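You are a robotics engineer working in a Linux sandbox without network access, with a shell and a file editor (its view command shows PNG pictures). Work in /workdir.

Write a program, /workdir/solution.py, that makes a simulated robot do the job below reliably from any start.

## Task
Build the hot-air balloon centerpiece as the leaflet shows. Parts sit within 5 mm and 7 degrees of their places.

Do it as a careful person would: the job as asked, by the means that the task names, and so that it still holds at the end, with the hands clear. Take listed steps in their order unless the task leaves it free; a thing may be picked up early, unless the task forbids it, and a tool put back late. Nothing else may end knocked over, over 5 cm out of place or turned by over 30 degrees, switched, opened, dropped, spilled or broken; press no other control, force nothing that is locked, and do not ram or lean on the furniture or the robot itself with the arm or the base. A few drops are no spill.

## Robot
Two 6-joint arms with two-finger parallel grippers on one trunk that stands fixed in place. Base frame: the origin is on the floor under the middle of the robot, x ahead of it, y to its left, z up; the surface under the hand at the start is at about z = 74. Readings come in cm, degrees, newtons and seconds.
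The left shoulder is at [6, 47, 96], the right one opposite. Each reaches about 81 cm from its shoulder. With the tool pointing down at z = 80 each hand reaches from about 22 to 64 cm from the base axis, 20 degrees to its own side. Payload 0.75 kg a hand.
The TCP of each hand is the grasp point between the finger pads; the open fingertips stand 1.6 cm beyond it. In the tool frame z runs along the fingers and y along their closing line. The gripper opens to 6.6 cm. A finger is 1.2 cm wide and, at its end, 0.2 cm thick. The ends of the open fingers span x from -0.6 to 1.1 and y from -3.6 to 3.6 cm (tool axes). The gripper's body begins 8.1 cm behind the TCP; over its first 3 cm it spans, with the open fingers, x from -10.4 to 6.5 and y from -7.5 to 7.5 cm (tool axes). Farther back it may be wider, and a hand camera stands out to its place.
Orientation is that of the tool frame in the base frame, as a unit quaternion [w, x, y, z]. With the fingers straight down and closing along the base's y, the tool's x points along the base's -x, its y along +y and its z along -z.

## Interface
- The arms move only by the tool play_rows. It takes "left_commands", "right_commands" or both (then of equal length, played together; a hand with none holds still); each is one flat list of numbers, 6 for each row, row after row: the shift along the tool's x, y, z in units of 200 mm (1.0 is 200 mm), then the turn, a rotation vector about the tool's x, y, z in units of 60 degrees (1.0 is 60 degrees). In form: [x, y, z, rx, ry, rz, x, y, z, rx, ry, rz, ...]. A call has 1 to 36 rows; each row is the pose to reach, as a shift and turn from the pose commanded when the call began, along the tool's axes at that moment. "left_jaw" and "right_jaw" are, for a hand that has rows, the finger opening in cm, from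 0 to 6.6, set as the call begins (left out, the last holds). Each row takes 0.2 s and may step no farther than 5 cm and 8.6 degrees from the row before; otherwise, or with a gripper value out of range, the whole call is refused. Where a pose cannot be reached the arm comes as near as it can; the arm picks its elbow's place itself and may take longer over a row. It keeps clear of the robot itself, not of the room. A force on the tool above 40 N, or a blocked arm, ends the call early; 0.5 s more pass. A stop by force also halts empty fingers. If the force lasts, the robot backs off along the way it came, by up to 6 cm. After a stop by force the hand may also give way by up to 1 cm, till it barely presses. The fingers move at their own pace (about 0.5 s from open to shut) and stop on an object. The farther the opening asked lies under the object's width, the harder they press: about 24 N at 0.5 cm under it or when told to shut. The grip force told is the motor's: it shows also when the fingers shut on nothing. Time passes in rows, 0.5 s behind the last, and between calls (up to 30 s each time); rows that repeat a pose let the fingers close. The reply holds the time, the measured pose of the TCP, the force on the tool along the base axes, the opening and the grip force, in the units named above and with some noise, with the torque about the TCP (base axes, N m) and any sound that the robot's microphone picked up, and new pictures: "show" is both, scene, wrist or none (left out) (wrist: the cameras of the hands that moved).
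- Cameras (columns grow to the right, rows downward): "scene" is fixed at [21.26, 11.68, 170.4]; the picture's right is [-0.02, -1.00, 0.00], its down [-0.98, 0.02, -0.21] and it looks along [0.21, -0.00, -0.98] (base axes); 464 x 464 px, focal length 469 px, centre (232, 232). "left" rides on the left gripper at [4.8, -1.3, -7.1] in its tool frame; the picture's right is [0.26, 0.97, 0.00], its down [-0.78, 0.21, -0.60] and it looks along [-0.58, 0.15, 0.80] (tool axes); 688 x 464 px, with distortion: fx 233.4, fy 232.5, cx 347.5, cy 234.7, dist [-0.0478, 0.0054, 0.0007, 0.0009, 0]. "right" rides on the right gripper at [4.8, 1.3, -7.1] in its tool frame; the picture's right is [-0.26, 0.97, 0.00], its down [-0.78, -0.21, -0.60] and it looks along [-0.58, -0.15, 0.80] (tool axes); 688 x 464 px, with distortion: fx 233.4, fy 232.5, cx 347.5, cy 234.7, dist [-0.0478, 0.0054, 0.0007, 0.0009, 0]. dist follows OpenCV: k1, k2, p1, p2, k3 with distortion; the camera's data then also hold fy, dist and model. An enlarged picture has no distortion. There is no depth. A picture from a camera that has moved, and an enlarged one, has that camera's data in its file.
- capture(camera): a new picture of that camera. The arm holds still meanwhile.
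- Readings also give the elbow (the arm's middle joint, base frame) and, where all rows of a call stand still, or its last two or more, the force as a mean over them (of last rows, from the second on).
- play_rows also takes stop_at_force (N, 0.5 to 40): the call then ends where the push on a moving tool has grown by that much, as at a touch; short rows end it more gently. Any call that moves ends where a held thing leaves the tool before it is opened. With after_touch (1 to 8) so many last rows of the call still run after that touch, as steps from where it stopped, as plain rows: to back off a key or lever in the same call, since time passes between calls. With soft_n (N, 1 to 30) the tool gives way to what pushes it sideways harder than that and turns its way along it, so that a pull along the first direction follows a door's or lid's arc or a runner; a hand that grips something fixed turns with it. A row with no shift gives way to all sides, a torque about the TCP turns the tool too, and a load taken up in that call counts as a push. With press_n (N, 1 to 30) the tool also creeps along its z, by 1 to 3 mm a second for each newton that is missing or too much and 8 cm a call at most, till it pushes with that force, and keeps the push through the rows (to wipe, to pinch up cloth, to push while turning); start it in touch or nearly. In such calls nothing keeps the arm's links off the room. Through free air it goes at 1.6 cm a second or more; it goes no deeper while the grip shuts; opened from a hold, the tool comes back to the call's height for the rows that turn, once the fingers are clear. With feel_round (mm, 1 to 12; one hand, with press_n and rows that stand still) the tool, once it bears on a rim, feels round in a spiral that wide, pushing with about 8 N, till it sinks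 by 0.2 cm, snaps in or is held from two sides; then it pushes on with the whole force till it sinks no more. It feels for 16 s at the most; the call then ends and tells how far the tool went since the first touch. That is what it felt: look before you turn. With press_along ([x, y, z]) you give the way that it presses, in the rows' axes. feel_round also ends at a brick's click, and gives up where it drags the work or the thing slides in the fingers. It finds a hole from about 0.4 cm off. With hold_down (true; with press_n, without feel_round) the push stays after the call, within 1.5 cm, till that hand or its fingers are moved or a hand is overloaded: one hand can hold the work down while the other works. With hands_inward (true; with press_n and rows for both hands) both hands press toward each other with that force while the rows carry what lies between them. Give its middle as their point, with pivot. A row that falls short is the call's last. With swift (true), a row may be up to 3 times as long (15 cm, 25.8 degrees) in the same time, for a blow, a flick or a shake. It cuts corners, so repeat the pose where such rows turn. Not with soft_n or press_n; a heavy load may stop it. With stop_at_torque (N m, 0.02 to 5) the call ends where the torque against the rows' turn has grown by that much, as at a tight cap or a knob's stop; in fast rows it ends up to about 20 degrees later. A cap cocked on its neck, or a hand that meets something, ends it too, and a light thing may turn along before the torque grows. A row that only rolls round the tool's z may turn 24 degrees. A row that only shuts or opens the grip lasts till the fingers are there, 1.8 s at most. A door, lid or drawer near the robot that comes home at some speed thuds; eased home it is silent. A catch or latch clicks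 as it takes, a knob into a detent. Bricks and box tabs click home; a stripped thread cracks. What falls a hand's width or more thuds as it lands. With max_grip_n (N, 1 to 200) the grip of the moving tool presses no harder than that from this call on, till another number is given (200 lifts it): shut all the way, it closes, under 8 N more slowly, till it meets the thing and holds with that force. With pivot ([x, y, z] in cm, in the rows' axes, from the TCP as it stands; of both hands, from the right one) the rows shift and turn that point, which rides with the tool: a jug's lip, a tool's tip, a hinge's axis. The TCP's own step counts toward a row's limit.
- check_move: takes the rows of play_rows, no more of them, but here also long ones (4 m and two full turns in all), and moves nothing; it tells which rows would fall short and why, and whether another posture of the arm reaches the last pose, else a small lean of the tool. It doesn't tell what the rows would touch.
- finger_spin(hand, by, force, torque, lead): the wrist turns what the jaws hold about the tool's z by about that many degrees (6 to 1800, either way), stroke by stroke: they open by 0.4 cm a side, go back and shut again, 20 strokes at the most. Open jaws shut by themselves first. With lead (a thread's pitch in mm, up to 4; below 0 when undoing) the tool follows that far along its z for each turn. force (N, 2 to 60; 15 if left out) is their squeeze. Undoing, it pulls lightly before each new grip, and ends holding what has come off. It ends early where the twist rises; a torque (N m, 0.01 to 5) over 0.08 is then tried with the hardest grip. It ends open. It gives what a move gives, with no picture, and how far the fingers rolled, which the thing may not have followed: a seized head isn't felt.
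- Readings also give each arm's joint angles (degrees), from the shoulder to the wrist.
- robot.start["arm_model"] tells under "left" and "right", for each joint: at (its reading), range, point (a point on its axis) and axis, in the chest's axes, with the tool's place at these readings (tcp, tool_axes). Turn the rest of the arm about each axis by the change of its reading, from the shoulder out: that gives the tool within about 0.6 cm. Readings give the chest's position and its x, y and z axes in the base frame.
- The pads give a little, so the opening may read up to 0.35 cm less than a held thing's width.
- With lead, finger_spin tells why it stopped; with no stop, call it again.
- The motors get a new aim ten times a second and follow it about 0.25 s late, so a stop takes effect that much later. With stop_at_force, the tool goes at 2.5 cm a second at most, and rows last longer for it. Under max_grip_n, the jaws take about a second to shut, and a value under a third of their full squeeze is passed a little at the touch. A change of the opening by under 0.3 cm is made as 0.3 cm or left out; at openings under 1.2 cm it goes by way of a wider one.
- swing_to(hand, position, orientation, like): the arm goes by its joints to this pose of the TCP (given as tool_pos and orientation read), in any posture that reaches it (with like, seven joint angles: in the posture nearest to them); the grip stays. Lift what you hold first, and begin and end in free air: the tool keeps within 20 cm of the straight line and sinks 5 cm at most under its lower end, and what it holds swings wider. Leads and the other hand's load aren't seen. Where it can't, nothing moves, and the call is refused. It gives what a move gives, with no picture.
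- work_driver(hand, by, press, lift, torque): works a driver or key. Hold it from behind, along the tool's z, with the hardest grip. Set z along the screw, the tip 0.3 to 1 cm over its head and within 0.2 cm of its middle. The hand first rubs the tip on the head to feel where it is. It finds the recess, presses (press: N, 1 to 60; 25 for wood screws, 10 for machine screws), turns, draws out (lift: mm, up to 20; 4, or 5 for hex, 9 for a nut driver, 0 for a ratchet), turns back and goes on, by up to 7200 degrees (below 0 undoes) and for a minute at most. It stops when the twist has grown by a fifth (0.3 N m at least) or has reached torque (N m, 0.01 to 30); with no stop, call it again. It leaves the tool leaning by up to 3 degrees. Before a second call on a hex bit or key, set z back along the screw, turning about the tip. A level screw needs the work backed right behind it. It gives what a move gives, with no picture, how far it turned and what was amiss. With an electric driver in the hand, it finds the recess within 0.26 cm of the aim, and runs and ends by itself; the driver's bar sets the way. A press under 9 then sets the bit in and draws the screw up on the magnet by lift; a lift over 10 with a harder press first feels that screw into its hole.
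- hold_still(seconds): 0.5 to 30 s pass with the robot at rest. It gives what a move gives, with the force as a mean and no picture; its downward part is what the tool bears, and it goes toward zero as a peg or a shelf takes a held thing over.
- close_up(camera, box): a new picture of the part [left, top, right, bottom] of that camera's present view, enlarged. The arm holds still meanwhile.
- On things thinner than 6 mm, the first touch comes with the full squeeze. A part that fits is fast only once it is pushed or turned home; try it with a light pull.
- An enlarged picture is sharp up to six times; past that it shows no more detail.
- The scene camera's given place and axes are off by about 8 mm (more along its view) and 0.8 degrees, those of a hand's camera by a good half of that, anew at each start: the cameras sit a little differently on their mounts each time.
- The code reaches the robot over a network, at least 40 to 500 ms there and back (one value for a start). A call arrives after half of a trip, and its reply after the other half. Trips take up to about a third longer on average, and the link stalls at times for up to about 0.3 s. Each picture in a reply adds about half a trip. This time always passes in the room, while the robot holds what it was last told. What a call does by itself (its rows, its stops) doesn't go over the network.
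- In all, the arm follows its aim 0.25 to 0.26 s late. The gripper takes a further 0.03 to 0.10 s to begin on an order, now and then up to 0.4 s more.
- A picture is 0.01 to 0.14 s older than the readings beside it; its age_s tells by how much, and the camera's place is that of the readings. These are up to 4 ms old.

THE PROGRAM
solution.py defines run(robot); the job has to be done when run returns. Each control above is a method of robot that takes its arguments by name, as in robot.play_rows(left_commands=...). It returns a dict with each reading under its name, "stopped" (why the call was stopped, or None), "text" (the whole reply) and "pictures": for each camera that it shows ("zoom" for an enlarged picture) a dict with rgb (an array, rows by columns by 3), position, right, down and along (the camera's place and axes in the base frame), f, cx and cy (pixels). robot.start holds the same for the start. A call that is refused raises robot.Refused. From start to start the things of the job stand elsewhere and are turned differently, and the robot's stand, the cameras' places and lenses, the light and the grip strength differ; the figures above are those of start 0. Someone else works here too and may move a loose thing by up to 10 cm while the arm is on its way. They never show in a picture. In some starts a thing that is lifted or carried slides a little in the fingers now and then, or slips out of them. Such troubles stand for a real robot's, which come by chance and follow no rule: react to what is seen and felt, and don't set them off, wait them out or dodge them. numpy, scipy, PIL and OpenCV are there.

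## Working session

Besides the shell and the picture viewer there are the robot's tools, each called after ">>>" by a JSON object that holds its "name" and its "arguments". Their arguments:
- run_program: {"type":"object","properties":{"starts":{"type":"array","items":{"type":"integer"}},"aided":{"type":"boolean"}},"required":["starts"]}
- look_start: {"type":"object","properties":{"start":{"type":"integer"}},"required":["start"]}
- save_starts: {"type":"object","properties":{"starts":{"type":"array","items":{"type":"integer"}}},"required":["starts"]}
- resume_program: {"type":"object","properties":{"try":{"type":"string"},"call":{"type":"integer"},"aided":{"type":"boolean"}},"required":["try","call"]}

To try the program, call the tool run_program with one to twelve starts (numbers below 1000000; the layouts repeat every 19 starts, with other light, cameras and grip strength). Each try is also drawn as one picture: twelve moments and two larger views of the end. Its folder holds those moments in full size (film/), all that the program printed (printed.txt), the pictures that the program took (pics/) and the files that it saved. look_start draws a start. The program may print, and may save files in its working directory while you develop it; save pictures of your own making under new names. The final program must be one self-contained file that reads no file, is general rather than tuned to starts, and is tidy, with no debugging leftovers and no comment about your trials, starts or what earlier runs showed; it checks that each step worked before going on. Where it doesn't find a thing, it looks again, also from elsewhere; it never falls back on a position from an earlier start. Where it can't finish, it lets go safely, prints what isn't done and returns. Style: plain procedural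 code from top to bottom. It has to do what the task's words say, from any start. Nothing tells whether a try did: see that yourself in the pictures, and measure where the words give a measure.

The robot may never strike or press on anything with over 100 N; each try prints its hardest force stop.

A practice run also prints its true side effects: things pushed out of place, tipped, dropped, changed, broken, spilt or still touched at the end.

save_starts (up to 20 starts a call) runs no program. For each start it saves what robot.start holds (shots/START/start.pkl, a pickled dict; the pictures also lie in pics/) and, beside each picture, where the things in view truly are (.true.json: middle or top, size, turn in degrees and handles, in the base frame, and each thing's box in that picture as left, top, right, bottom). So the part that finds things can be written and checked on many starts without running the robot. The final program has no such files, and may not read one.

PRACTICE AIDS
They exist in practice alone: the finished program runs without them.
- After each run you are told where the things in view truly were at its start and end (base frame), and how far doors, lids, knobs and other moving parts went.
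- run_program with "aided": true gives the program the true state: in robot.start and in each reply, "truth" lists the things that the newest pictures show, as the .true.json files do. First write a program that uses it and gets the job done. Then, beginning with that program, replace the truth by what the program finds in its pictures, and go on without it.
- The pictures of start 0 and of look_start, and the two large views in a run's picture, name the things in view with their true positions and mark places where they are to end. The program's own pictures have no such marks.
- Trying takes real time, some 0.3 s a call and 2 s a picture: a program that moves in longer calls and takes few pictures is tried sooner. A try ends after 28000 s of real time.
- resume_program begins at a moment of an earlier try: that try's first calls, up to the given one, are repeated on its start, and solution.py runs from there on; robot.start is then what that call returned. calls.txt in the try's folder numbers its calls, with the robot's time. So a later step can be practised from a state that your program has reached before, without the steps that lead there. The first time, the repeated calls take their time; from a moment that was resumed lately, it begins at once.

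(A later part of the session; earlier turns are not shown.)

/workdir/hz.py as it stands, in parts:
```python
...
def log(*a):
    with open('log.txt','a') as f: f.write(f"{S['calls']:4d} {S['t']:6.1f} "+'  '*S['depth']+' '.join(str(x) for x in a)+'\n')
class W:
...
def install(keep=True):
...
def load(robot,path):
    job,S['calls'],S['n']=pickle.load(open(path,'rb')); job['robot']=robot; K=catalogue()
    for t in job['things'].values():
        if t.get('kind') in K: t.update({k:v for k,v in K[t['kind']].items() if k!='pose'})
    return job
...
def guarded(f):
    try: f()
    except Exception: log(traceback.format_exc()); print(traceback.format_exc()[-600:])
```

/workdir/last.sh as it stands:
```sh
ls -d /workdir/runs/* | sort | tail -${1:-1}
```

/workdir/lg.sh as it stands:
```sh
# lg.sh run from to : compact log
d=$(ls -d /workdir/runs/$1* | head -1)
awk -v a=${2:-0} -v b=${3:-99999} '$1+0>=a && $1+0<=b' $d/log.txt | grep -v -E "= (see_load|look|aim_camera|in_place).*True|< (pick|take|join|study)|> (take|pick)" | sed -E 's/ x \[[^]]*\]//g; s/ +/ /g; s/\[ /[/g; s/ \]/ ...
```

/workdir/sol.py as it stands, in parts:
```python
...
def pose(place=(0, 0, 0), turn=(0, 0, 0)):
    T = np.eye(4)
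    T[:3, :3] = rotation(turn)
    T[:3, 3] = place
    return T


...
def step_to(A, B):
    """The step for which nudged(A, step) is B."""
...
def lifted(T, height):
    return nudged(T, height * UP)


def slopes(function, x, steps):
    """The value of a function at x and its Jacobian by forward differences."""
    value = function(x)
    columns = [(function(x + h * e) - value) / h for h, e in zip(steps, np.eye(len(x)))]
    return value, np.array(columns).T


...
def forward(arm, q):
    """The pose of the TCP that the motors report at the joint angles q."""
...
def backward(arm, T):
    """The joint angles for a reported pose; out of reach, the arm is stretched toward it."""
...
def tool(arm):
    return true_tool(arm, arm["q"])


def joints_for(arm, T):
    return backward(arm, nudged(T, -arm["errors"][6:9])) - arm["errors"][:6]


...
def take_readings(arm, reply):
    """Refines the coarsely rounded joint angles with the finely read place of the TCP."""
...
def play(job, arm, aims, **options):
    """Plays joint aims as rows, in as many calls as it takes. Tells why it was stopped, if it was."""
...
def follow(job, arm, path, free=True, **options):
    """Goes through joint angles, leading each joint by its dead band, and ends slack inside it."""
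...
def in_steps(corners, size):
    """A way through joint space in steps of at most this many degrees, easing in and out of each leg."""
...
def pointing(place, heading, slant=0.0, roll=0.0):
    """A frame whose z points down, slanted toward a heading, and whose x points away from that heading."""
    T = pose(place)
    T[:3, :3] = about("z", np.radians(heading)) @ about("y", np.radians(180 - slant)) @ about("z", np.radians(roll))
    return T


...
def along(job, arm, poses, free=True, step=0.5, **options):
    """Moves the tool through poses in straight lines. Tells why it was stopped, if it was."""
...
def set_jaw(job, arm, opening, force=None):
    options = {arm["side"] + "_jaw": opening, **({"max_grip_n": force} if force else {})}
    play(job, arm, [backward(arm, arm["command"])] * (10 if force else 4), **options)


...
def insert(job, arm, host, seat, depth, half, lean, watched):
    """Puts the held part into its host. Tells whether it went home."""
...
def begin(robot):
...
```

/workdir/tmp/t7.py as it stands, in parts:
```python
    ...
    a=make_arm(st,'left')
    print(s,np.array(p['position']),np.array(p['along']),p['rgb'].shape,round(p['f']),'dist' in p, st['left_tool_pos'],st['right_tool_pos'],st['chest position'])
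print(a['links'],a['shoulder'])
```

```bash
cd /workdir && sh lg.sh 021 159 272 | grep -E "SAVED|along|insert|in_place|!!" | cut -c1-170; sh lg.sh 021 272 304 | grep -v fit | cut -c1-170; awk '$1>=290' runs/021_start0/plays.txt | awk '{printf "%d cmd", $1; for(i=3;i<=8;i++) printf " %.1f",$i; printf "  q"; for(i=9;i<=14;i++) printf " %.1f",$i; print ""}'
```

```text
170 along <[48.76 27.34 87.11] y-21 t165> miss [0.05 -0. 0.06 -0.11 -0.16 -0.01] at [48.81 27.34 87.18] F [-1.6, 1.2, -0.5] gap 0.9 
170 > insert left basket <[2.8 -2.8 1.] y160 t0> 3.00 0.50 18 False
183 along <[35.93 -1.56 86.39] y-44 t165> miss [-0.02 -0.03 -0.14 0.24 0.2 -0.03] at [35.91 -1.59 86.26] F [-3.7, 4.9, -0.6] gap 0.9 
185 along <[36.01 -1.52 83.91] y-45 t165> miss [0.48 -0.51 1.25 -1.21 -0.83 0.2] at [36.49 -2.03 85.16] F [0.0, 1.8, 4.8] gap 0.9 
187 along <[36.21 -1.6 83.42] y-48 t160> miss [0.29 -0.48 1.57 -1.47 -1.08 -0.06] at [36.49 -2.08 84.99] F [0.5, 0.4, 8.8] gap 0.9 
189 along <[36.36 -1.78 82.74] y-50 t157> miss [0.53 -0.52 1.41 -1.59 -1.36 -0.22] at [36.89 -2.3 84.16] F [2.1, -1.3, 7.5] gap 0.9 
193 < insert -> True [3.8s]
194 SAVED s3 call 194
205 along <[44.08 27. 87.13] y-92 t180> miss [0.04 -0.02 0.14 -0.22 -0.41 0.39] at [44.12 26.99 87.27] F [-0.7, 0.7, -0.1] gap 0.9 
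205 > insert left basket <[-2.8 -2.8 1.] y140 t0> 3.00 0.50 18 False
215 along <[32.08 -0.83 86.18] y-55 t180> miss [-0.03 -0.07 -0.19 0.21 0.26 -0.12] at [32.05 -0.9 85.99] F [0.0, -0.9, 0.2] gap 0.9 
217 along <[32.08 -0.86 83.72] y121 t179> miss [-0. -0.16 0.27 -0.09 0.2 0.04] at [32.08 -1.02 83.99] F [1.4, -4.1, 4.8] gap 0.9 
221 < insert -> True 
222 SAVED s4 call 222
231 along <[49.23 32.24 87.03] y-128 t180> miss [0.06 -0.08 0.01 -0.2 -0.16 0.03] at [49.3 32.16 87.03] F [0.5, 0.0, -0.5] gap 0.9 
231 > insert left basket <[2.8 2.8 1.] y-20 t0> 3.00 0.50 18 False
239 along <[39.42 2.35 86.24] y-26 t180> miss [-0. -0.07 -0. 0.19 -0.02 -0.17] at [39.41 2.29 86.24] F [-2.2, 2.6, -0.6] gap 0.9 
241 along <[39.5 2.28 83.79] y-133 t179> miss [0.02 -0.16 0.19 -0.21 -0.1 -0.06] at [39.52 2.12 83.98] F [4.6, -5.6, 5.5] gap 0.9 
245 < insert -> True 
246 SAVED s5 call 246
254 along <[43.97 32.13 87.25] y-145 t180> miss [0.07 -0.01 0.4 -0.22 -0.57 0.1] at [44.04 32.13 87.65] F [-2.7, 0.9, 0.0] gap 0.9 
254 > insert left basket <[-2.8 2.8 1.] y140 t0> 3.00 0.50 18 False
266 along <[34.16 4.36 86.63] y-12 t180> miss [-0.02 -0.02 0.1 -0.15 -0.13 0.13] at [34.14 4.34 86.72] F [-1.8, 1.4, -0.7] gap 0.9 
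268 along <[34.2 4.41 84.15] y-29 t179> miss [-0.01 -0.06 0.23 0. -0.05 0.06] at [34.2 4.35 84.38] F [0.4, -1.9, 1.9] gap 0.9 
272 < insert -> True 
272 = let_go left -> None at [34.19 4.49 89.42] F [-0.7, -0.3, -1.0] gap 2.59 
272 < insert -> True 
273 SAVED s6 call 273
273 > join collar basket <[0. 0. 9.7] y0 t0> 0.90 4.00 0 True
274 = travel left [-11.59 -9.34 96.41 4.47 95.98 0.12] -> True at [34.9 52.75 108.41] F [0.0, -0.5, -2.1] gap 2.59 
274 = plan_carry collar [[0 <[35.42 1.02 83.71] y-23 t0>]] [left right] -> [right <[0.03 2.97 2.18] y180 t168> <[35.42 1.02 83.71] y-113 t0>] 
275 = travel right [51.18 59.24 43.19 -11.53 69.8 67.39] -> True at [46.94 -1.13 80.03] F [4.9, 7.4, -1.0] gap 4.0 
276 = look right collar 2.00 -> False 
276 > find [collar]
277 = travel right [-13.27 -14.17 101.7 -0.35 89.99 0.87] -> True at [34.89 -52.97 107.89] F [-0.4, 1.1, 0.2] gap 4.0 
279 < find -> None 
280 = travel left [36.35 60.13 29.1 11.02 77.63 96.73] -> True at [54.34 6.04 86.47] F [-6.6, 3.7, -0.8] gap 2.59 
282 = travel left [-11.59 -9.34 96.41 4.47 95.98 0.12] -> True at [34.5 52.83 107.66] F [1.3, -0.1, 1.0] gap 2.59 
282 = plan_carry collar [[0 <[35.42 1.02 83.71] y-23 t0>]] [left right] -> [left <[0.3 2.97 2.15] y0 t180> <[35.42 1.02 83.71] y-23 t0>] 
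283 = travel left [38.93 72. 17.21 4.51 93.74 27.49] -> True at [51.21 8.85 80.24] F [-0.1, 1.2, 1.3] gap 3.97 
284 = look left collar 2.00 -> False 
284 > find [collar]
285 = travel left [-11.59 -9.34 96.41 4.47 95.98 0.12] -> True at [34.99 53.25 108.12] F [-1.2, -0.4, -0.5] gap 3.97 
287 < find -> None 
288 = travel left [36.35 60.13 29.09 11.02 77.63 96.73] -> True at [53.89 6.26 86.23] F [-8.8, 6.1, 0.0] gap 3.97 
290 = travel left [-11.59 -9.34 96.41 4.47 95.98 0.12] -> True at [35.06 53.13 108.] F [-2.6, -0.3, -1.9] gap 3.97 
290 = plan_carry collar [[0 <[35.42 1.02 83.71] y-23 t0>]] [left right] -> [left <[0.3 2.97 2.15] y0 t180> <[35.42 1.02 83.71] y-23 t0>] 
291 = travel left [38.94 71.98 17.21 4.5 93.73 27.37] -> True at [50.62 8.25 79.71] F [-0.7, -0.3, 0.9] gap 3.97 
295 = settle left <[57.77 2.7 78.9] y-97 t180> True at [51.86 7.76 79.97] F [0.9, -1.4, 0.3] gap 3.97 
299 = settle left <[57.78 2.7 76.3] y-97 t180> True at [50.45 8.55 77.38] F [-5.0, 4.6, 0.1] gap 3.97 
303 = travel left [-11.59 -9.34 96.41 4.47 95.98 0.12] -> True at [38.07 53.97 122.47] F [-4.4, -0.7, -5.3] gap 3.97 
303 = plan_carry collar [[0 <[35.42 1.02 83.71] y-23 t0>]] [left right] -> [left <[0.3 2.97 2.15] y0 t180> <[35.42 1.02 83.71] y-23 t0>] 
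304 = travel left [38.89 72.01 17.21 4.52 93.69 27.12] -> True at [50.44 7.8 84.16] F [-5.3, 4.1, -0.6] gap 3.97 
290 cmd -11.0 -9.1 95.7 4.5 95.9 0.8  q -12.3 -9.5 96.5 5.2 95.6 -0.2
291 cmd 40.0 72.1 16.7 4.2 93.7 28.3  q 39.5 71.8 17.6 3.7 93.4 27.7
293 cmd 39.6 73.3 16.7 4.6 92.7 28.1  q 39.3 71.4 21.0 4.2 90.7 27.7
294 cmd 39.3 73.2 16.7 4.7 92.0 27.9  q 38.8 70.8 23.3 4.3 89.0 27.2
295 cmd 39.3 71.6 16.7 4.8 90.3 27.8  q 38.8 71.3 18.2 4.4 89.6 27.4
296 cmd 39.4 73.5 16.7 4.8 89.4 27.9  q 38.9 71.1 21.7 4.5 86.9 27.3
297 cmd 39.4 74.7 16.7 4.8 89.8 27.8  q 38.8 70.6 25.7 4.5 85.4 27.2
298 cmd 39.4 73.1 19.7 4.8 88.4 27.6  q 39.1 69.8 29.0 4.5 83.9 27.1
299 cmd 39.3 69.6 25.5 4.8 85.2 27.2  q 39.1 66.4 33.0 4.5 81.9 26.8
301 cmd 39.2 58.6 33.2 4.7 84.5 26.8  q 39.0 56.2 39.2 4.3 81.8 26.4
303 cmd -11.3 -0.9 57.6 4.9 113.9 1.7  q -12.8 -2.1 59.9 5.4 113.8 0.4
304 cmd 39.8 62.6 25.7 4.5 88.5 27.4  q 39.8 59.6 33.6 4.0 84.9 27.2
306 cmd 39.3 62.2 34.3 4.6 83.7 26.7  q 39.1 60.4 40.1 4.1 80.9 26.2
307 cmd 39.2 58.3 48.8 5.0 69.1 26.2  q 38.9 57.7 52.4 4.8 67.9 25.8
308 cmd 39.2 47.9 67.2 4.5 65.9 25.7  q 38.9 46.7 70.4 4.2 64.6 25.5
```

```bash
cd /workdir && cat > tmp/k1.py <<'EOF'
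import sys; sys.path.insert(0,'/workdir')
from hz import *
job=load(None,'runs/020_start0/s2.job')
D=np.loadtxt(sys.argv[1]); D=D[D[:,0]<290]
for side,flag in (('left',1),('right',0)):
    a=job['arms'][side]; R=D[D[:,1]==flag]; X=[];Y=[]
    for r in R:
        cmd,q,F,M=r[2:8],r[8:14],r[14:17],r[17:20]; T=forward(a,q)
        J=slopes(lambda x:step_to(T,forward(a,x)),q,[0.01]*6)[1]   # cm/deg, deg/deg
        tau=np.degrees(J[:3].T@F/100)+J[3:].T@M
        X.append(tau); Y.append(q-cmd)
    X=np.array(X);Y=np.array(Y); print(side,len(X))
    if len(X)<20: continue
    for j in range(6):
        A=np.c_[X[:,j],np.ones(len(X))]; c=np.linalg.lstsq(A,Y[:,j],rcond=None)[0]
        print(j,'deg per Nm %.3f offset %.2f resid %.2f of %.2f'%(*c,np.std(Y[:,j]-A@c),np.std(Y[:,j])),'tau std %.2f'%X[:,j].std())
EOF
python3 tmp/k1.py runs/021_start0/plays.txt; sh lg.sh 021 180 194 | grep fit; grep -n -i "short" runs/021_start0/calls.txt | head -3; ls runs/021_start0 | grep -v -E "^(v|w)[0-9]"
```

```text
left 86
0 deg per Nm 0.098 offset -0.04 resid 0.19 of 0.19 tau std 0.30
1 deg per Nm 0.130 offset 0.67 resid 0.47 of 0.49 tau std 1.08
2 deg per Nm 0.076 offset -0.31 resid 0.59 of 0.59 tau std 1.09
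3 deg per Nm -0.125 offset -0.37 resid 0.39 of 0.39 tau std 0.11
4 deg per Nm 0.215 offset 0.44 resid 0.36 of 0.38 tau std 0.61
5 deg per Nm 1.640 offset -0.07 resid 0.20 of 0.21 tau std 0.03
right 2
184 fit [68] straw 1 0.82 0.63 err [0.05 0.75 0.03] tilt 1.1/1 | basket 0.94 0.52 err [0.07 0.71 -0.04] yaw 0.6 tilt 0.6/0
186 fit [69] straw 1 0.87 0.59 err [0.11 0.7 0.05] tilt 3.3/5 | basket 0.81 0.41 err [0.15 0.7 -0.17] yaw 1.1 tilt 0.5/2
188 fit [70] straw 1 0.91 0.57 err [0.08 0.68 0.14] tilt 1.8/5 | basket 0.84 0.37 err [0.15 0.62 -0.07] yaw 1.1 tilt 0.5/2
190 fit [71] straw 1 0.78 0.52 err [0.16 0.72 0.15] tilt 0.4/6 | basket 0.54 0.38 err [0.18 0.76 -0.22] yaw -0.2 tilt 0.5/4
190 fit [71] straw 1 0.88 0.51 err [0.14 0.73 -0.06] tilt 5.0/6 | basket 0.53 0.38 err [0.28 0.61 -0.27] yaw 1.9 tilt 0.5/4
194 fit [72] straw 1 0.78 0.68 err [-0.2 0.96 0.07] tilt 3.6/0 | basket 0.36 0.40 err [-0.11 1.02 0.04] yaw -2.7 tilt 0.5/0
calls.txt
film
film.png
log.txt
pics
plays.txt
printed.txt
s3.job
s4.job
s5.job
s6.job
solution.py
```

```bash
cd /workdir && cat > solution.py <<'EOF'
import sys; sys.path.insert(0,'/workdir')
from hz import *
from scipy.spatial.transform import Rotation
def run(robot):
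    install(); robot=W(robot)
    def go():
        job=sol.begin(robot); a=job['arms']['left']
        def st(tag): log(tag,'q',a['q'],'cmd-q',backward(a,a['command'])-a['q'],job['reply']['stopped'],'|',job['reply']['text'][:260].replace('\n',' / '))
        def sw(dz=0):
            r=job['reply']; p=list(np.array(r['left_tool_pos'])+(0,0,dz)); w,x,y,z=r['left_orientation']
            try: job['reply']=robot.swing_to(hand='left',position=p,orientation=r['left_orientation'],like=r['left_joint angles'])
            except robot.Refused as e: return
            a['command']=pose(p,Rotation.from_quat([x,y,z,w]).as_rotvec(degrees=True)); take_readings(a,job['reply']); st('swing')
        follow(job,a,in_steps([a['q'],np.array([0,30,70,0,80,0.])],4)); st('a')
        sw()
        follow(job,a,in_steps([a['q'],np.array([0,40,16,0,100,0.])],4)); st('stretch')
        follow(job,a,in_steps([a['q'],np.array([0,30,70,0,80,0.])],4)); st('back')
        follow(job,a,in_steps([a['q'],np.array([0,74,22,0,60,0.])],4)); st('limit')
        sw()
        follow(job,a,in_steps([a['q'],np.array([0,30,70,0,80,0.])],4)); st('back')
        follow(job,a,in_steps([a['q'],np.array([0,20,80,0,80,0.])],4)); st('b')
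        set_jaw(job,a,0,10)
        for place,head,sl in (((40,45,80),0,0),((55,42,80),0,20),((30,42,80),0,0)):
            along(job,a,[pointing(place,head,sl)],step=1.5)
            T=pointing(place,head,sl)
            for dz in (-3,-4,-4.6,-5.2,-5.8,-6.4,-7,-7.6):
                play(job,a,[joints_for(a,lifted(T,dz))]*4); st(f'press {dz} {tool(a)[:3,3]} {job["reply"]["left_contact_force"]}')
                if job['reply']['stopped']: break
            if head==0 and sl==20: sw()
            along(job,a,[lifted(tool(a),5)])
    guarded(go)
EOF
```

```text
(no output)
```

>>> {"name": "run_program", "arguments": {"starts": [0], "aided": true}}

```text
start 0: the program ran to its end; ended at 73 s after 31 calls; force stops 3, the hardest at 52 N; side effects: none; picture: runs/022_start0/film.png
truly, at the start (base frame, cm): wooden balloon basket middle [34.8, 10.7, 76.0], turned 6.0 degrees; yellow mint cup middle [33.8, 30.9, 75.7], turned 61.0 degrees; wide blue straw middle [43.9, 31.6, 79.4], turned -90.0 degrees; wide blue straw middle [49.1, 31.6, 79.4], turned -90.0 degrees; wide blue straw middle [43.9, 26.4, 79.4], turned -90.0 degrees; wide blue straw middle [49.1, 26.4, 79.4], turned -90.0 degrees; white balloon collar middle [48.8, 0.2, 74.9], turned 168.0 degrees; striped paper balloon middle [53.0, -12.5, 81.3], turned -90.0 degrees; gold star topper middle [57.5, 24.8, 77.4], turned -90.0 degrees; small chalkboard middle [57.5, 18.2, 77.9], turned -90.0 degrees
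truly, at the end (base frame, cm): wooden balloon basket middle [34.8, 10.7, 76.0], turned 6.0 degrees; yellow mint cup middle [33.8, 30.9, 75.7], turned 61.0 degrees; wide blue straw middle [43.9, 31.6, 79.4], turned -90.0 degrees; wide blue straw middle [49.1, 31.6, 79.4], turned -90.0 degrees; wide blue straw middle [43.9, 26.4, 79.4], turned -90.0 degrees; wide blue straw middle [49.1, 26.4, 79.4], turned -90.0 degrees; white balloon collar middle [48.8, 0.2, 74.9], turned 168.0 degrees; striped paper balloon middle [53.0, -12.5, 81.3], turned -90.0 degrees; gold star topper middle [57.5, 24.8, 77.4], turned -90.0 degrees; small chalkboard middle [57.5, 18.2, 77.9], turned -90.0 degrees
```

```bash
cd /workdir && sed -E 's/ +/ /g' $(sh last.sh)/log.txt | awk '/press/{sub(/\|.*/,"")} {print}' | cut -c1-400
```

```text
 1 3.9 a q [-0.13 31.08 69.12 0.49 80.73 -0.2 ] cmd-q [ 0.13 -1.08 0.88 -0.49 -0.73 0.2 ] None | t: 3.9 / left_tool_pos: [55.79, 46.93, 93.31] / left_orientation: [-0.008, -0.001, 1.0, -0.004] / left_contact_force: [4.6, 0.4, -0.5] / left_moment: [0.03, 0.07, -0.01] / left_finger_gap: 6.59 / left_grip_force: 0.1 / left_joint angles: [-0.1, 31.1, 0.0, 69.1, 0.5, 80.7, -
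 2 4.7 swing q [-0.13 31.57 69.11 0.49 80.82 -0.2 ] cmd-q [ 0.01 -0.5 0.04 -0.02 -0.12 0.11] None | t: 4.7 / left_tool_pos: [55.74, 46.93, 92.9] / left_orientation: [-0.013, -0.001, 1.0, -0.005] / left_contact_force: [-0.1, 0.8, 2.7] / left_moment: [0.04, 0.04, 0.02] / left_finger_gap: 6.59 / left_grip_force: 0.1 / left_joint angles: [-0.1, 31.6, 0.0, 69.1, 0.5, 80.8, -0.
 3 9.4 stretch q [ 0.17 38.95 20.31 -0.41 97.55 0.4 ] cmd-q [-0.06 0.19 -3.57 -0.03 1.8 -0.24] None | t: 9.4 / left_tool_pos: [63.14, 46.95, 112.54] / left_orientation: [0.202, -0.003, 0.979, 0.002] / left_contact_force: [6.4, 0.0, 2.5] / left_moment: [0.01, -0.07, 0.05] / left_finger_gap: 6.59 / left_grip_force: 0.1 / left_joint angles: [0.2, 39.0, 0.0, 20.3, -0.4, 97.5, 0
 4 14.0 back q [ 0.04 31.09 68.86 -0.22 80.78 -0.2 ] cmd-q [-0.04 -1.15 -0.66 -0.01 -0.07 0.11] None | t: 14.0 / left_tool_pos: [55.89, 47.02, 93.44] / left_orientation: [-0.006, 0.002, 1.0, 0.002] / left_contact_force: [-2.0, -0.6, -0.4] / left_moment: [0.0, -0.04, 0.01] / left_finger_gap: 6.59 / left_grip_force: 0.0 / left_joint angles: [0.1, 31.1, 0.0, 68.9, -0.2, 80.8, -
 5 17.6 limit q [ 0.02 70.73 25.72 0. 60.61 0.1 ] cmd-q [-0.03 2.63 -4.87 -0.16 -0.31 -0.1 ] None | t: 17.6 / left_tool_pos: [73.88, 46.96, 78.49] / left_orientation: [0.199, -0.001, 0.98, 0.0] / left_contact_force: [2.6, -0.4, 1.8] / left_moment: [0.0, 0.07, -0.02] / left_finger_gap: 6.59 / left_grip_force: 0.1 / left_joint angles: [0.0, 70.7, 0.0, 25.7, 0.0, 60.6, 0.1] / 
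 6 18.4 swing q [ 0.02 69.75 29.9 0.01 58.73 0.1 ] cmd-q [ 0. 0.93 -4.07 -0.04 1.8 0.06] None | t: 18.4 / left_tool_pos: [73.14, 46.95, 77.18] / left_orientation: [0.187, -0.001, 0.982, 0.0] / left_contact_force: [-3.7, 0.8, 1.8] / left_moment: [-0.01, 0.08, 0.06] / left_finger_gap: 6.59 / left_grip_force: 0.0 / left_joint angles: [0.0, 69.8, 0.0, 29.9, 0.0, 58.7, 0.1
 7 22.3 back q [-0.25 31.46 68.24 -0.22 79.67 -0.1 ] cmd-q [ 0.23 -0.5 -1.51 0.07 0.3 0.06] None | t: 22.3 / left_tool_pos: [56.53, 47.28, 93.43] / left_orientation: [0.005, -0.001, 1.0, 0.002] / left_contact_force: [-0.5, 0.4, -0.1] / left_moment: [0.03, 0.07, -0.05] / left_finger_gap: 6.59 / left_grip_force: 0.0 / left_joint angles: [-0.2, 31.5, 0.0, 68.3, -0.2, 79.7, 
 8 24.3 b q [ 0.07 19.99 79.72 -0.21 80.02 -0.1 ] cmd-q [-0.01 0.15 -1.98 0.06 0.14 0.1 ] None | t: 24.3 / left_tool_pos: [51.52, 47.0, 97.1] / left_orientation: [0.003, 0.002, 1.0, 0.002] / left_contact_force: [-5.8, 0.7, -0.4] / left_moment: [-0.01, 0.08, -0.02] / left_finger_gap: 6.59 / left_grip_force: 0.0 / left_joint angles: [0.1, 20.0, 0.0, 79.7, -0.2, 80.0, -0.
 11 35.2 press -3 [39.74 44.95 76.61] [0.4, 0.1, 1.6] q [ 3.51 22.59 123.19 -0.2 34.5 3.6 ] cmd-q [-0.18 -0.46 -0.39 0.2 0.58 -0.27] None 
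 12 36.6 press -4 [39.69 44.96 75.67] [-0.5, -0.7, 5.2] q [ 3.47 24.17 123.21 -0.11 33.01 3.6 ] cmd-q [-0.14 -0.38 -0.38 0.11 0.36 -0.27] None 
 13 38.0 press -4.6 [39.71 44.98 75.65] [-4.7, -0.2, 22.4] q [ 3.44 24.2 123.22 -0.12 32.91 3.6 ] cmd-q [-0.1 0.61 -0.4 0.12 -0.54 -0.27] None 
 14 39.8 !! STOPPED stopped in row 4 (left hand): the force on the tool passed its limit at 41 N (the readings are from after the stop); the commanded pose is now the measured one
 14 39.8 press -5.2 [39.72 45.03 75.67] [0.0, 0.7, 4.9] q [ 3.38 24.17 123.22 -0.21 32.92 3.6 ] cmd-q [-0. 0. -0. 0. 0. -0.] stopped in row 4 (left hand): the force on the tool passed its limit at 41 N (the readings are from after the stop); the commanded pose is now the measured one 
 17 47.7 press -3 [55.25 42.08 77.33] [1.4, -0.6, 2.8] q [ 6.61 33.92 101.8 -5.6 24.3 11.6 ] cmd-q [ 0.13 0.19 0.45 -0.09 -0.42 -0.06] None 
 18 49.1 press -4 [55.18 42.09 76.21] [0.3, 0.8, 2.1] q [ 6.63 35.39 101.84 -6.09 22.92 12.1 ] cmd-q [ 0.1 0.09 0.36 0.09 -0.37 -0.22] None 
 19 50.4 press -4.6 [55.17 42.07 75.67] [0.0, 0.3, 1.3] q [ 6.65 36.1 101.89 -6.21 22.09 12.2 ] cmd-q [ 0.09 0.21 0.26 0. -0.31 -0.1 ] None 
 20 51.8 press -5.2 [55.17 42.07 75.46] [-6.3, 1.7, 11.0] q [ 6.65 36.39 101.88 -6.31 21.79 12.3 ] cmd-q [ 0.09 0.77 0.19 -0.11 -0.78 0.03] None 
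 21 53.2 press -5.8 [55.19 42.08 75.44] [-13.4, 2.0, 23.8] q [ 6.67 36.41 101.95 -6.61 21.58 12.6 ] cmd-q [ 0.07 1.61 0.01 -0.04 -1.31 -0.03] None 
 22 54.5 press -6.4 [55.21 42.08 75.43] [-20.9, 3.4, 31.7] q [ 6.69 36.42 102. -6.8 21.4 12.8 ] cmd-q [ 0.05 2.47 -0.16 -0.09 -1.87 0.03] None 
 23 55.5 !! STOPPED stopped in row 2 (left hand): the force on the tool passed its limit at 51 N (the readings are from after the stop); the commanded pose is now the measured one
 23 55.5 press -7 [55.2 42.09 75.45] [-2.9, 0.8, 4.9] q [ 6.75 36.38 102.03 -7.31 21.42 13.2 ] cmd-q [-0. 0. 0. 0. 0. -0.] stopped in row 2 (left hand): the force on the tool passed its limit at 51 N (the readings are from after the stop); the commanded pose is now the measured one 
 24 56.3 swing q [ 6.78 36.34 102.02 -7.5 21.52 13.4 ] cmd-q [-0.05 0.03 0.03 0.36 -0.15 -0.37] None | t: 56.3 / left_tool_pos: [55.19, 42.1, 75.48] / left_orientation: [0.178, -0.001, 0.984, 0.003] / left_contact_force: [-0.2, -0.8, 6.5] / left_moment: [0.01, 0.05, 0.04] / left_finger_gap: 0.0 / left_grip_force: 0.0 / left_joint angles: [6.8, 36.4, 0.0, 102.0, -7.5, 21.5, 1
 27 65.6 press -3 [29.8 42.1 77.02] [1.0, -0.5, 1.3] q [ 11.51 11.4 143.74 0.2 25.12 11.3 ] cmd-q [ 0.21 0.18 -0.26 -0.2 -0.17 0.42] None 
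 28 67.0 press -4 [29.87 42.11 75.99] [1.0, 0.4, 1.8] q [ 11.47 13.81 143.74 0.19 22.57 11.2 ] cmd-q [ 0.25 0.09 -0.23 -0.19 0.02 0.52] None 
 29 68.3 press -4.6 [29.88 42.15 75.71] [-2.8, 2.0, 23.9] q [ 11.42 14.44 143.82 0.08 21.73 11.2 ] cmd-q [ 0.3 0.86 -0.32 -0.08 -0.53 0.52] None 
 30 69.4 !! STOPPED stopped in row 3 (left hand): the force on the tool passed its limit at 52 N (the readings are from after the stop); the commanded pose is now the measured one
 30 69.4 press -5.2 [29.86 42.13 75.71] [-0.7, -0.2, 0.7] q [ 11.51 14.44 143.84 -0.03 21.74 11.3 ] cmd-q [ 0. 0. 0. -0. 0. 0.] stopped in row 3 (left hand): the force on the tool passed its limit at 52 N (the readings are from after the stop); the commanded pose is now the measured one 
```

```bash
cd /workdir && cat > solution.py <<'EOF'
import sys; sys.path.insert(0,'/workdir')
from hz import *
def run(robot):
    install(); robot=W(robot)
    def go():
        job=sol.begin(robot); a=job['arms']['left']
        def st(tag): log(tag,'q',a['q'],'cmd-q',backward(a,a['command'])-a['q'],job['reply']['stopped'],'|',[l for l in job['reply']['text'].split('\n') if not l.startswith(('left_','right_','chest','t:'))],[k for k in job['reply'] if not k.startswith(('left_','right_','chest'))])
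        def to(q): play(job,a,in_steps([a['q'],np.array(q,float)],4)+[np.array(q,float)]*2)
        to([0,30,70,0,80,0]); st('a')
        for e in (28,24,22,20,18):
            to([0,40,e,0,100,0]); st(f'stretch {e}')
        to([0,30,70,0,80,0]); st('back')
        for e in (66,68,69.5,72):
            to([0,e,32,0,50,0]); st(f'limit {e}')
        to([0,30,70,0,80,0]); st('back')
        for x in (30,27,24,21,18):
            to(backward(a,pointing((x,15,82),-60))); st(f'trunk {x} {forward(a,a["q"])[:3,3]}')
        to([0,30,70,0,80,0]); st('back')
    guarded(go)
EOF
```

```text
(no output)
```

>>> {"name": "run_program", "arguments": {"starts": [0], "aided": true}}

```text
start 0: the program ran to its end; ended at 42 s after 18 calls; force stops 0; side effects: none; picture: runs/023_start0/film.png
truly, at the start (base frame, cm): wooden balloon basket middle [34.8, 10.7, 76.0], turned 6.0 degrees; yellow mint cup middle [33.8, 30.9, 75.7], turned 61.0 degrees; wide blue straw middle [43.9, 31.6, 79.4], turned -90.0 degrees; wide blue straw middle [49.1, 31.6, 79.4], turned -90.0 degrees; wide blue straw middle [43.9, 26.4, 79.4], turned -90.0 degrees; wide blue straw middle [49.1, 26.4, 79.4], turned -90.0 degrees; white balloon collar middle [48.8, 0.2, 74.9], turned 168.0 degrees; striped paper balloon middle [53.0, -12.5, 81.3], turned -90.0 degrees; gold star topper middle [57.5, 24.8, 77.4], turned -90.0 degrees; small chalkboard middle [57.5, 18.2, 77.9], turned -90.0 degrees
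truly, at the end (base frame, cm): wooden balloon basket middle [34.8, 10.7, 76.0], turned 6.0 degrees; yellow mint cup middle [33.8, 30.9, 75.7], turned 61.0 degrees; wide blue straw middle [43.9, 31.6, 79.4], turned -90.0 degrees; wide blue straw middle [49.1, 31.6, 79.4], turned -90.0 degrees; wide blue straw middle [43.9, 26.4, 79.4], turned -90.0 degrees; wide blue straw middle [49.1, 26.4, 79.4], turned -90.0 degrees; white balloon collar middle [48.8, 0.2, 74.9], turned 168.0 degrees; striped paper balloon middle [53.0, -12.5, 81.3], turned -90.0 degrees; gold star topper middle [57.5, 24.8, 77.4], turned -90.0 degrees; small chalkboard middle [57.5, 18.2, 77.9], turned -90.0 degrees; leaflet middle [74.8, 11.1, 87.3], turned -78.0 degrees
```

```bash
cd /workdir && sed -E 's/ +/ /g' $(sh last.sh)/log.txt | cut -c1-420
```

```text
 1 3.7 a q [ 0.1 30.37 69.42 0.5 81.13 0. ] cmd-q [-0.1 -0.37 0.58 -0.5 -1.13 -0. ] None | ["left joints allow a turn about the tool's z of: [170.0, -170.0]"] ['stopped', 'text', 't', "left joints allow a turn about the tool's z of", 'truth', 'pictures']
 2 7.4 stretch 28 q [ -0.05 42.06 23.81 0.28 102.15 0.3 ] cmd-q [ 0.05 -2.06 4.19 -0.28 -2.15 -0.3 ] None | ["left joints allow a turn about the tool's z of: [170.0, -170.0]"] ['stopped', 'text', 't', "left joints allow a turn about the tool's z of", 'truth', 'pictures']
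 3 8.6 stretch 24 q [ -0.07 43.72 18.31 0.41 103.2 0.3 ] cmd-q [ 0.07 -3.72 5.69 -0.41 -3.2 -0.3 ] None | ["left joints allow a turn about the tool's z of: [170.0, -170.0]"] ['stopped', 'text', 't', "left joints allow a turn about the tool's z of", 'truth', 'pictures']
 4 10.0 stretch 22 q [ -0.1 43.85 16.67 0.4 102.98 0.4 ] cmd-q [ 0.1 -3.85 5.33 -0.4 -2.98 -0.4 ] None | ["left joints allow a turn about the tool's z of: [170.0, -170.0]"] ['stopped', 'text', 't', "left joints allow a turn about the tool's z of", 'truth', 'pictures']
 5 11.3 stretch 20 q [ -0.11 43.58 15.52 0.5 102.35 0.4 ] cmd-q [ 0.11 -3.58 4.48 -0.5 -2.35 -0.4 ] None | ["left joints allow a turn about the tool's z of: [0.0, -10.0]"] ['stopped', 'text', 't', "left joints allow a turn about the tool's z of", 'truth', 'pictures']
 6 12.7 stretch 18 q [ -0.12 42.27 13.65 0.49 102.14 0.4 ] cmd-q [ 0.12 -2.27 4.35 -0.49 -2.14 -0.4 ] None | ["left joints allow a turn about the tool's z of: [0.0, -10.0]"] ['stopped', 'text', 't', "left joints allow a turn about the tool's z of", 'truth', 'pictures']
 7 17.5 back q [ 0.03 31.65 68.86 0.37 80.69 -0.1 ] cmd-q [-0.03 -1.65 1.14 -0.37 -0.69 0.1 ] None | ["left joints allow a turn about the tool's z of: [170.0, -170.0]"] ['stopped', 'text', 't', "left joints allow a turn about the tool's z of", 'truth', 'pictures']
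 8 20.9 limit 66 q [ 0.29 66.93 29.88 0.2 51.86 0. ] cmd-q [-0.29 -0.93 2.12 -0.2 -1.86 -0. ] None | ["left joints allow a turn about the tool's z of: [170.0, -170.0]"] ['stopped', 'text', 't', "left joints allow a turn about the tool's z of", 'truth', 'pictures']
 9 22.1 limit 68 q [ 0.3 69.37 29.49 0.2 51.91 0. ] cmd-q [-0.3 -1.37 2.51 -0.2 -1.91 -0. ] None | ["left joints allow a turn about the tool's z of: [170.0, -170.0]"] ['stopped', 'text', 't', "left joints allow a turn about the tool's z of", 'truth', 'pictures']
 10 23.2 limit 69.5 q [ 0.31 70.27 30.38 0.2 50.99 0. ] cmd-q [-0.31 -0.77 1.62 -0.2 -0.99 -0. ] None | ["left joints allow a turn about the tool's z of: [170.0, -170.0]"] ['stopped', 'text', 't', "left joints allow a turn about the tool's z of", 'truth', 'pictures']
 11 24.0 limit 72 q [ 0.33 70.45 32.88 0.21 49.7 0. ] cmd-q [-0.33 1.55 -0.88 -0.21 0.3 -0. ] None | ['left hand out of reach, approached as far as the arm can: row 1 (row 1: joint 2 at its end (1 is at the shoulder); short by 1.1 cm and 1.0 degrees)', "left joints allow a turn about the tool's z of: [170.0, -170.0]"] ['stopped', 'text', 't', 'left hand out of reach, approached as far as the arm can', "left joints al
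 12 27.8 back q [ 0. 29.88 70.44 0.4 79.44 -0.1 ] cmd-q [-0. 0.12 -0.44 -0.4 0.56 0.1 ] None | ["left joints allow a turn about the tool's z of: [170.0, -170.0]"] ['stopped', 'text', 't', "left joints allow a turn about the tool's z of", 'truth', 'pictures']
 13 32.4 trunk 30 [30.3 15.28 81.61] q [ 53.18 23.36 107.39 -1.71 49.71 -5.2 ] cmd-q [-0.07 -0.64 0.13 1.71 0.06 -1.69] None | ["left joints allow a turn about the tool's z of: [170.0, -180.0]"] ['stopped', 'text', 't', "left joints allow a turn about the tool's z of", 'truth', 'pictures']
 14 33.7 trunk 27 [27.37 15.17 81.65] q [ 57. 20.98 111.46 -2.3 47.94 -1.6 ] cmd-q [-0.29 -0.72 0.32 2.3 0.02 -1.69] None | ["left joints allow a turn about the tool's z of: [170.0, -170.0]"] ['stopped', 'text', 't', "left joints allow a turn about the tool's z of", 'truth', 'pictures']
 15 35.1 trunk 24 [24.46 15.15 81.64] q [ 60.84 18.8 115.24 -2.42 46.22 2.4 ] cmd-q [-0.21 -0.74 0.28 2.42 0.2 -1.77] None | ["left joints allow a turn about the tool's z of: [170.0, -170.0]"] ['stopped', 'text', 't', "left joints allow a turn about the tool's z of", 'truth', 'pictures']
 16 36.1 trunk 21 [23.43 15.33 81.52] q [ 62.41 18.02 116.93 -3.2 45.25 5.6 ] cmd-q [ 2.46 -1.87 1.8 3.2 -0.12 -0.73] None | ["left hand out of reach, approached as far as the arm can: row 2 (row 2: the arm would meet the robot's body; short by 1.2 cm and 1.0 degrees)", "left joints allow a turn about the tool's z of: [0.0, -120.0]"] ['stopped', 'text', 't', 'left hand out of reach, approached as far as the arm can',
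 17 37.0 trunk 18 [23.48 15.36 81.57] q [ 63.02 17.85 117.14 -4.99 45.04 7.6 ] cmd-q [ 0. 0. -0. -0. -0. -0.] None | ["left hand out of reach, approached as far as the arm can: row 2 (row 2: the arm would meet the robot's body; short by 1.5 cm and 1.0 degrees)", "left joints allow a turn about the tool's z of: [0.0, -120.0]"] ['stopped', 'text', 't', 'left hand out of reach, approached as far as the arm can', "left j
 18 42.2 back q [ 0.29 29.43 71.94 0.7 79.78 -0.3 ] cmd-q [-0.29 0.57 -1.94 -0.7 0.22 0.3 ] None | ["left joints allow a turn about the tool's z of: [170.0, -170.0]"] ['stopped', 'text', 't', "left joints allow a turn about the tool's z of", 'truth', 'pictures']
```

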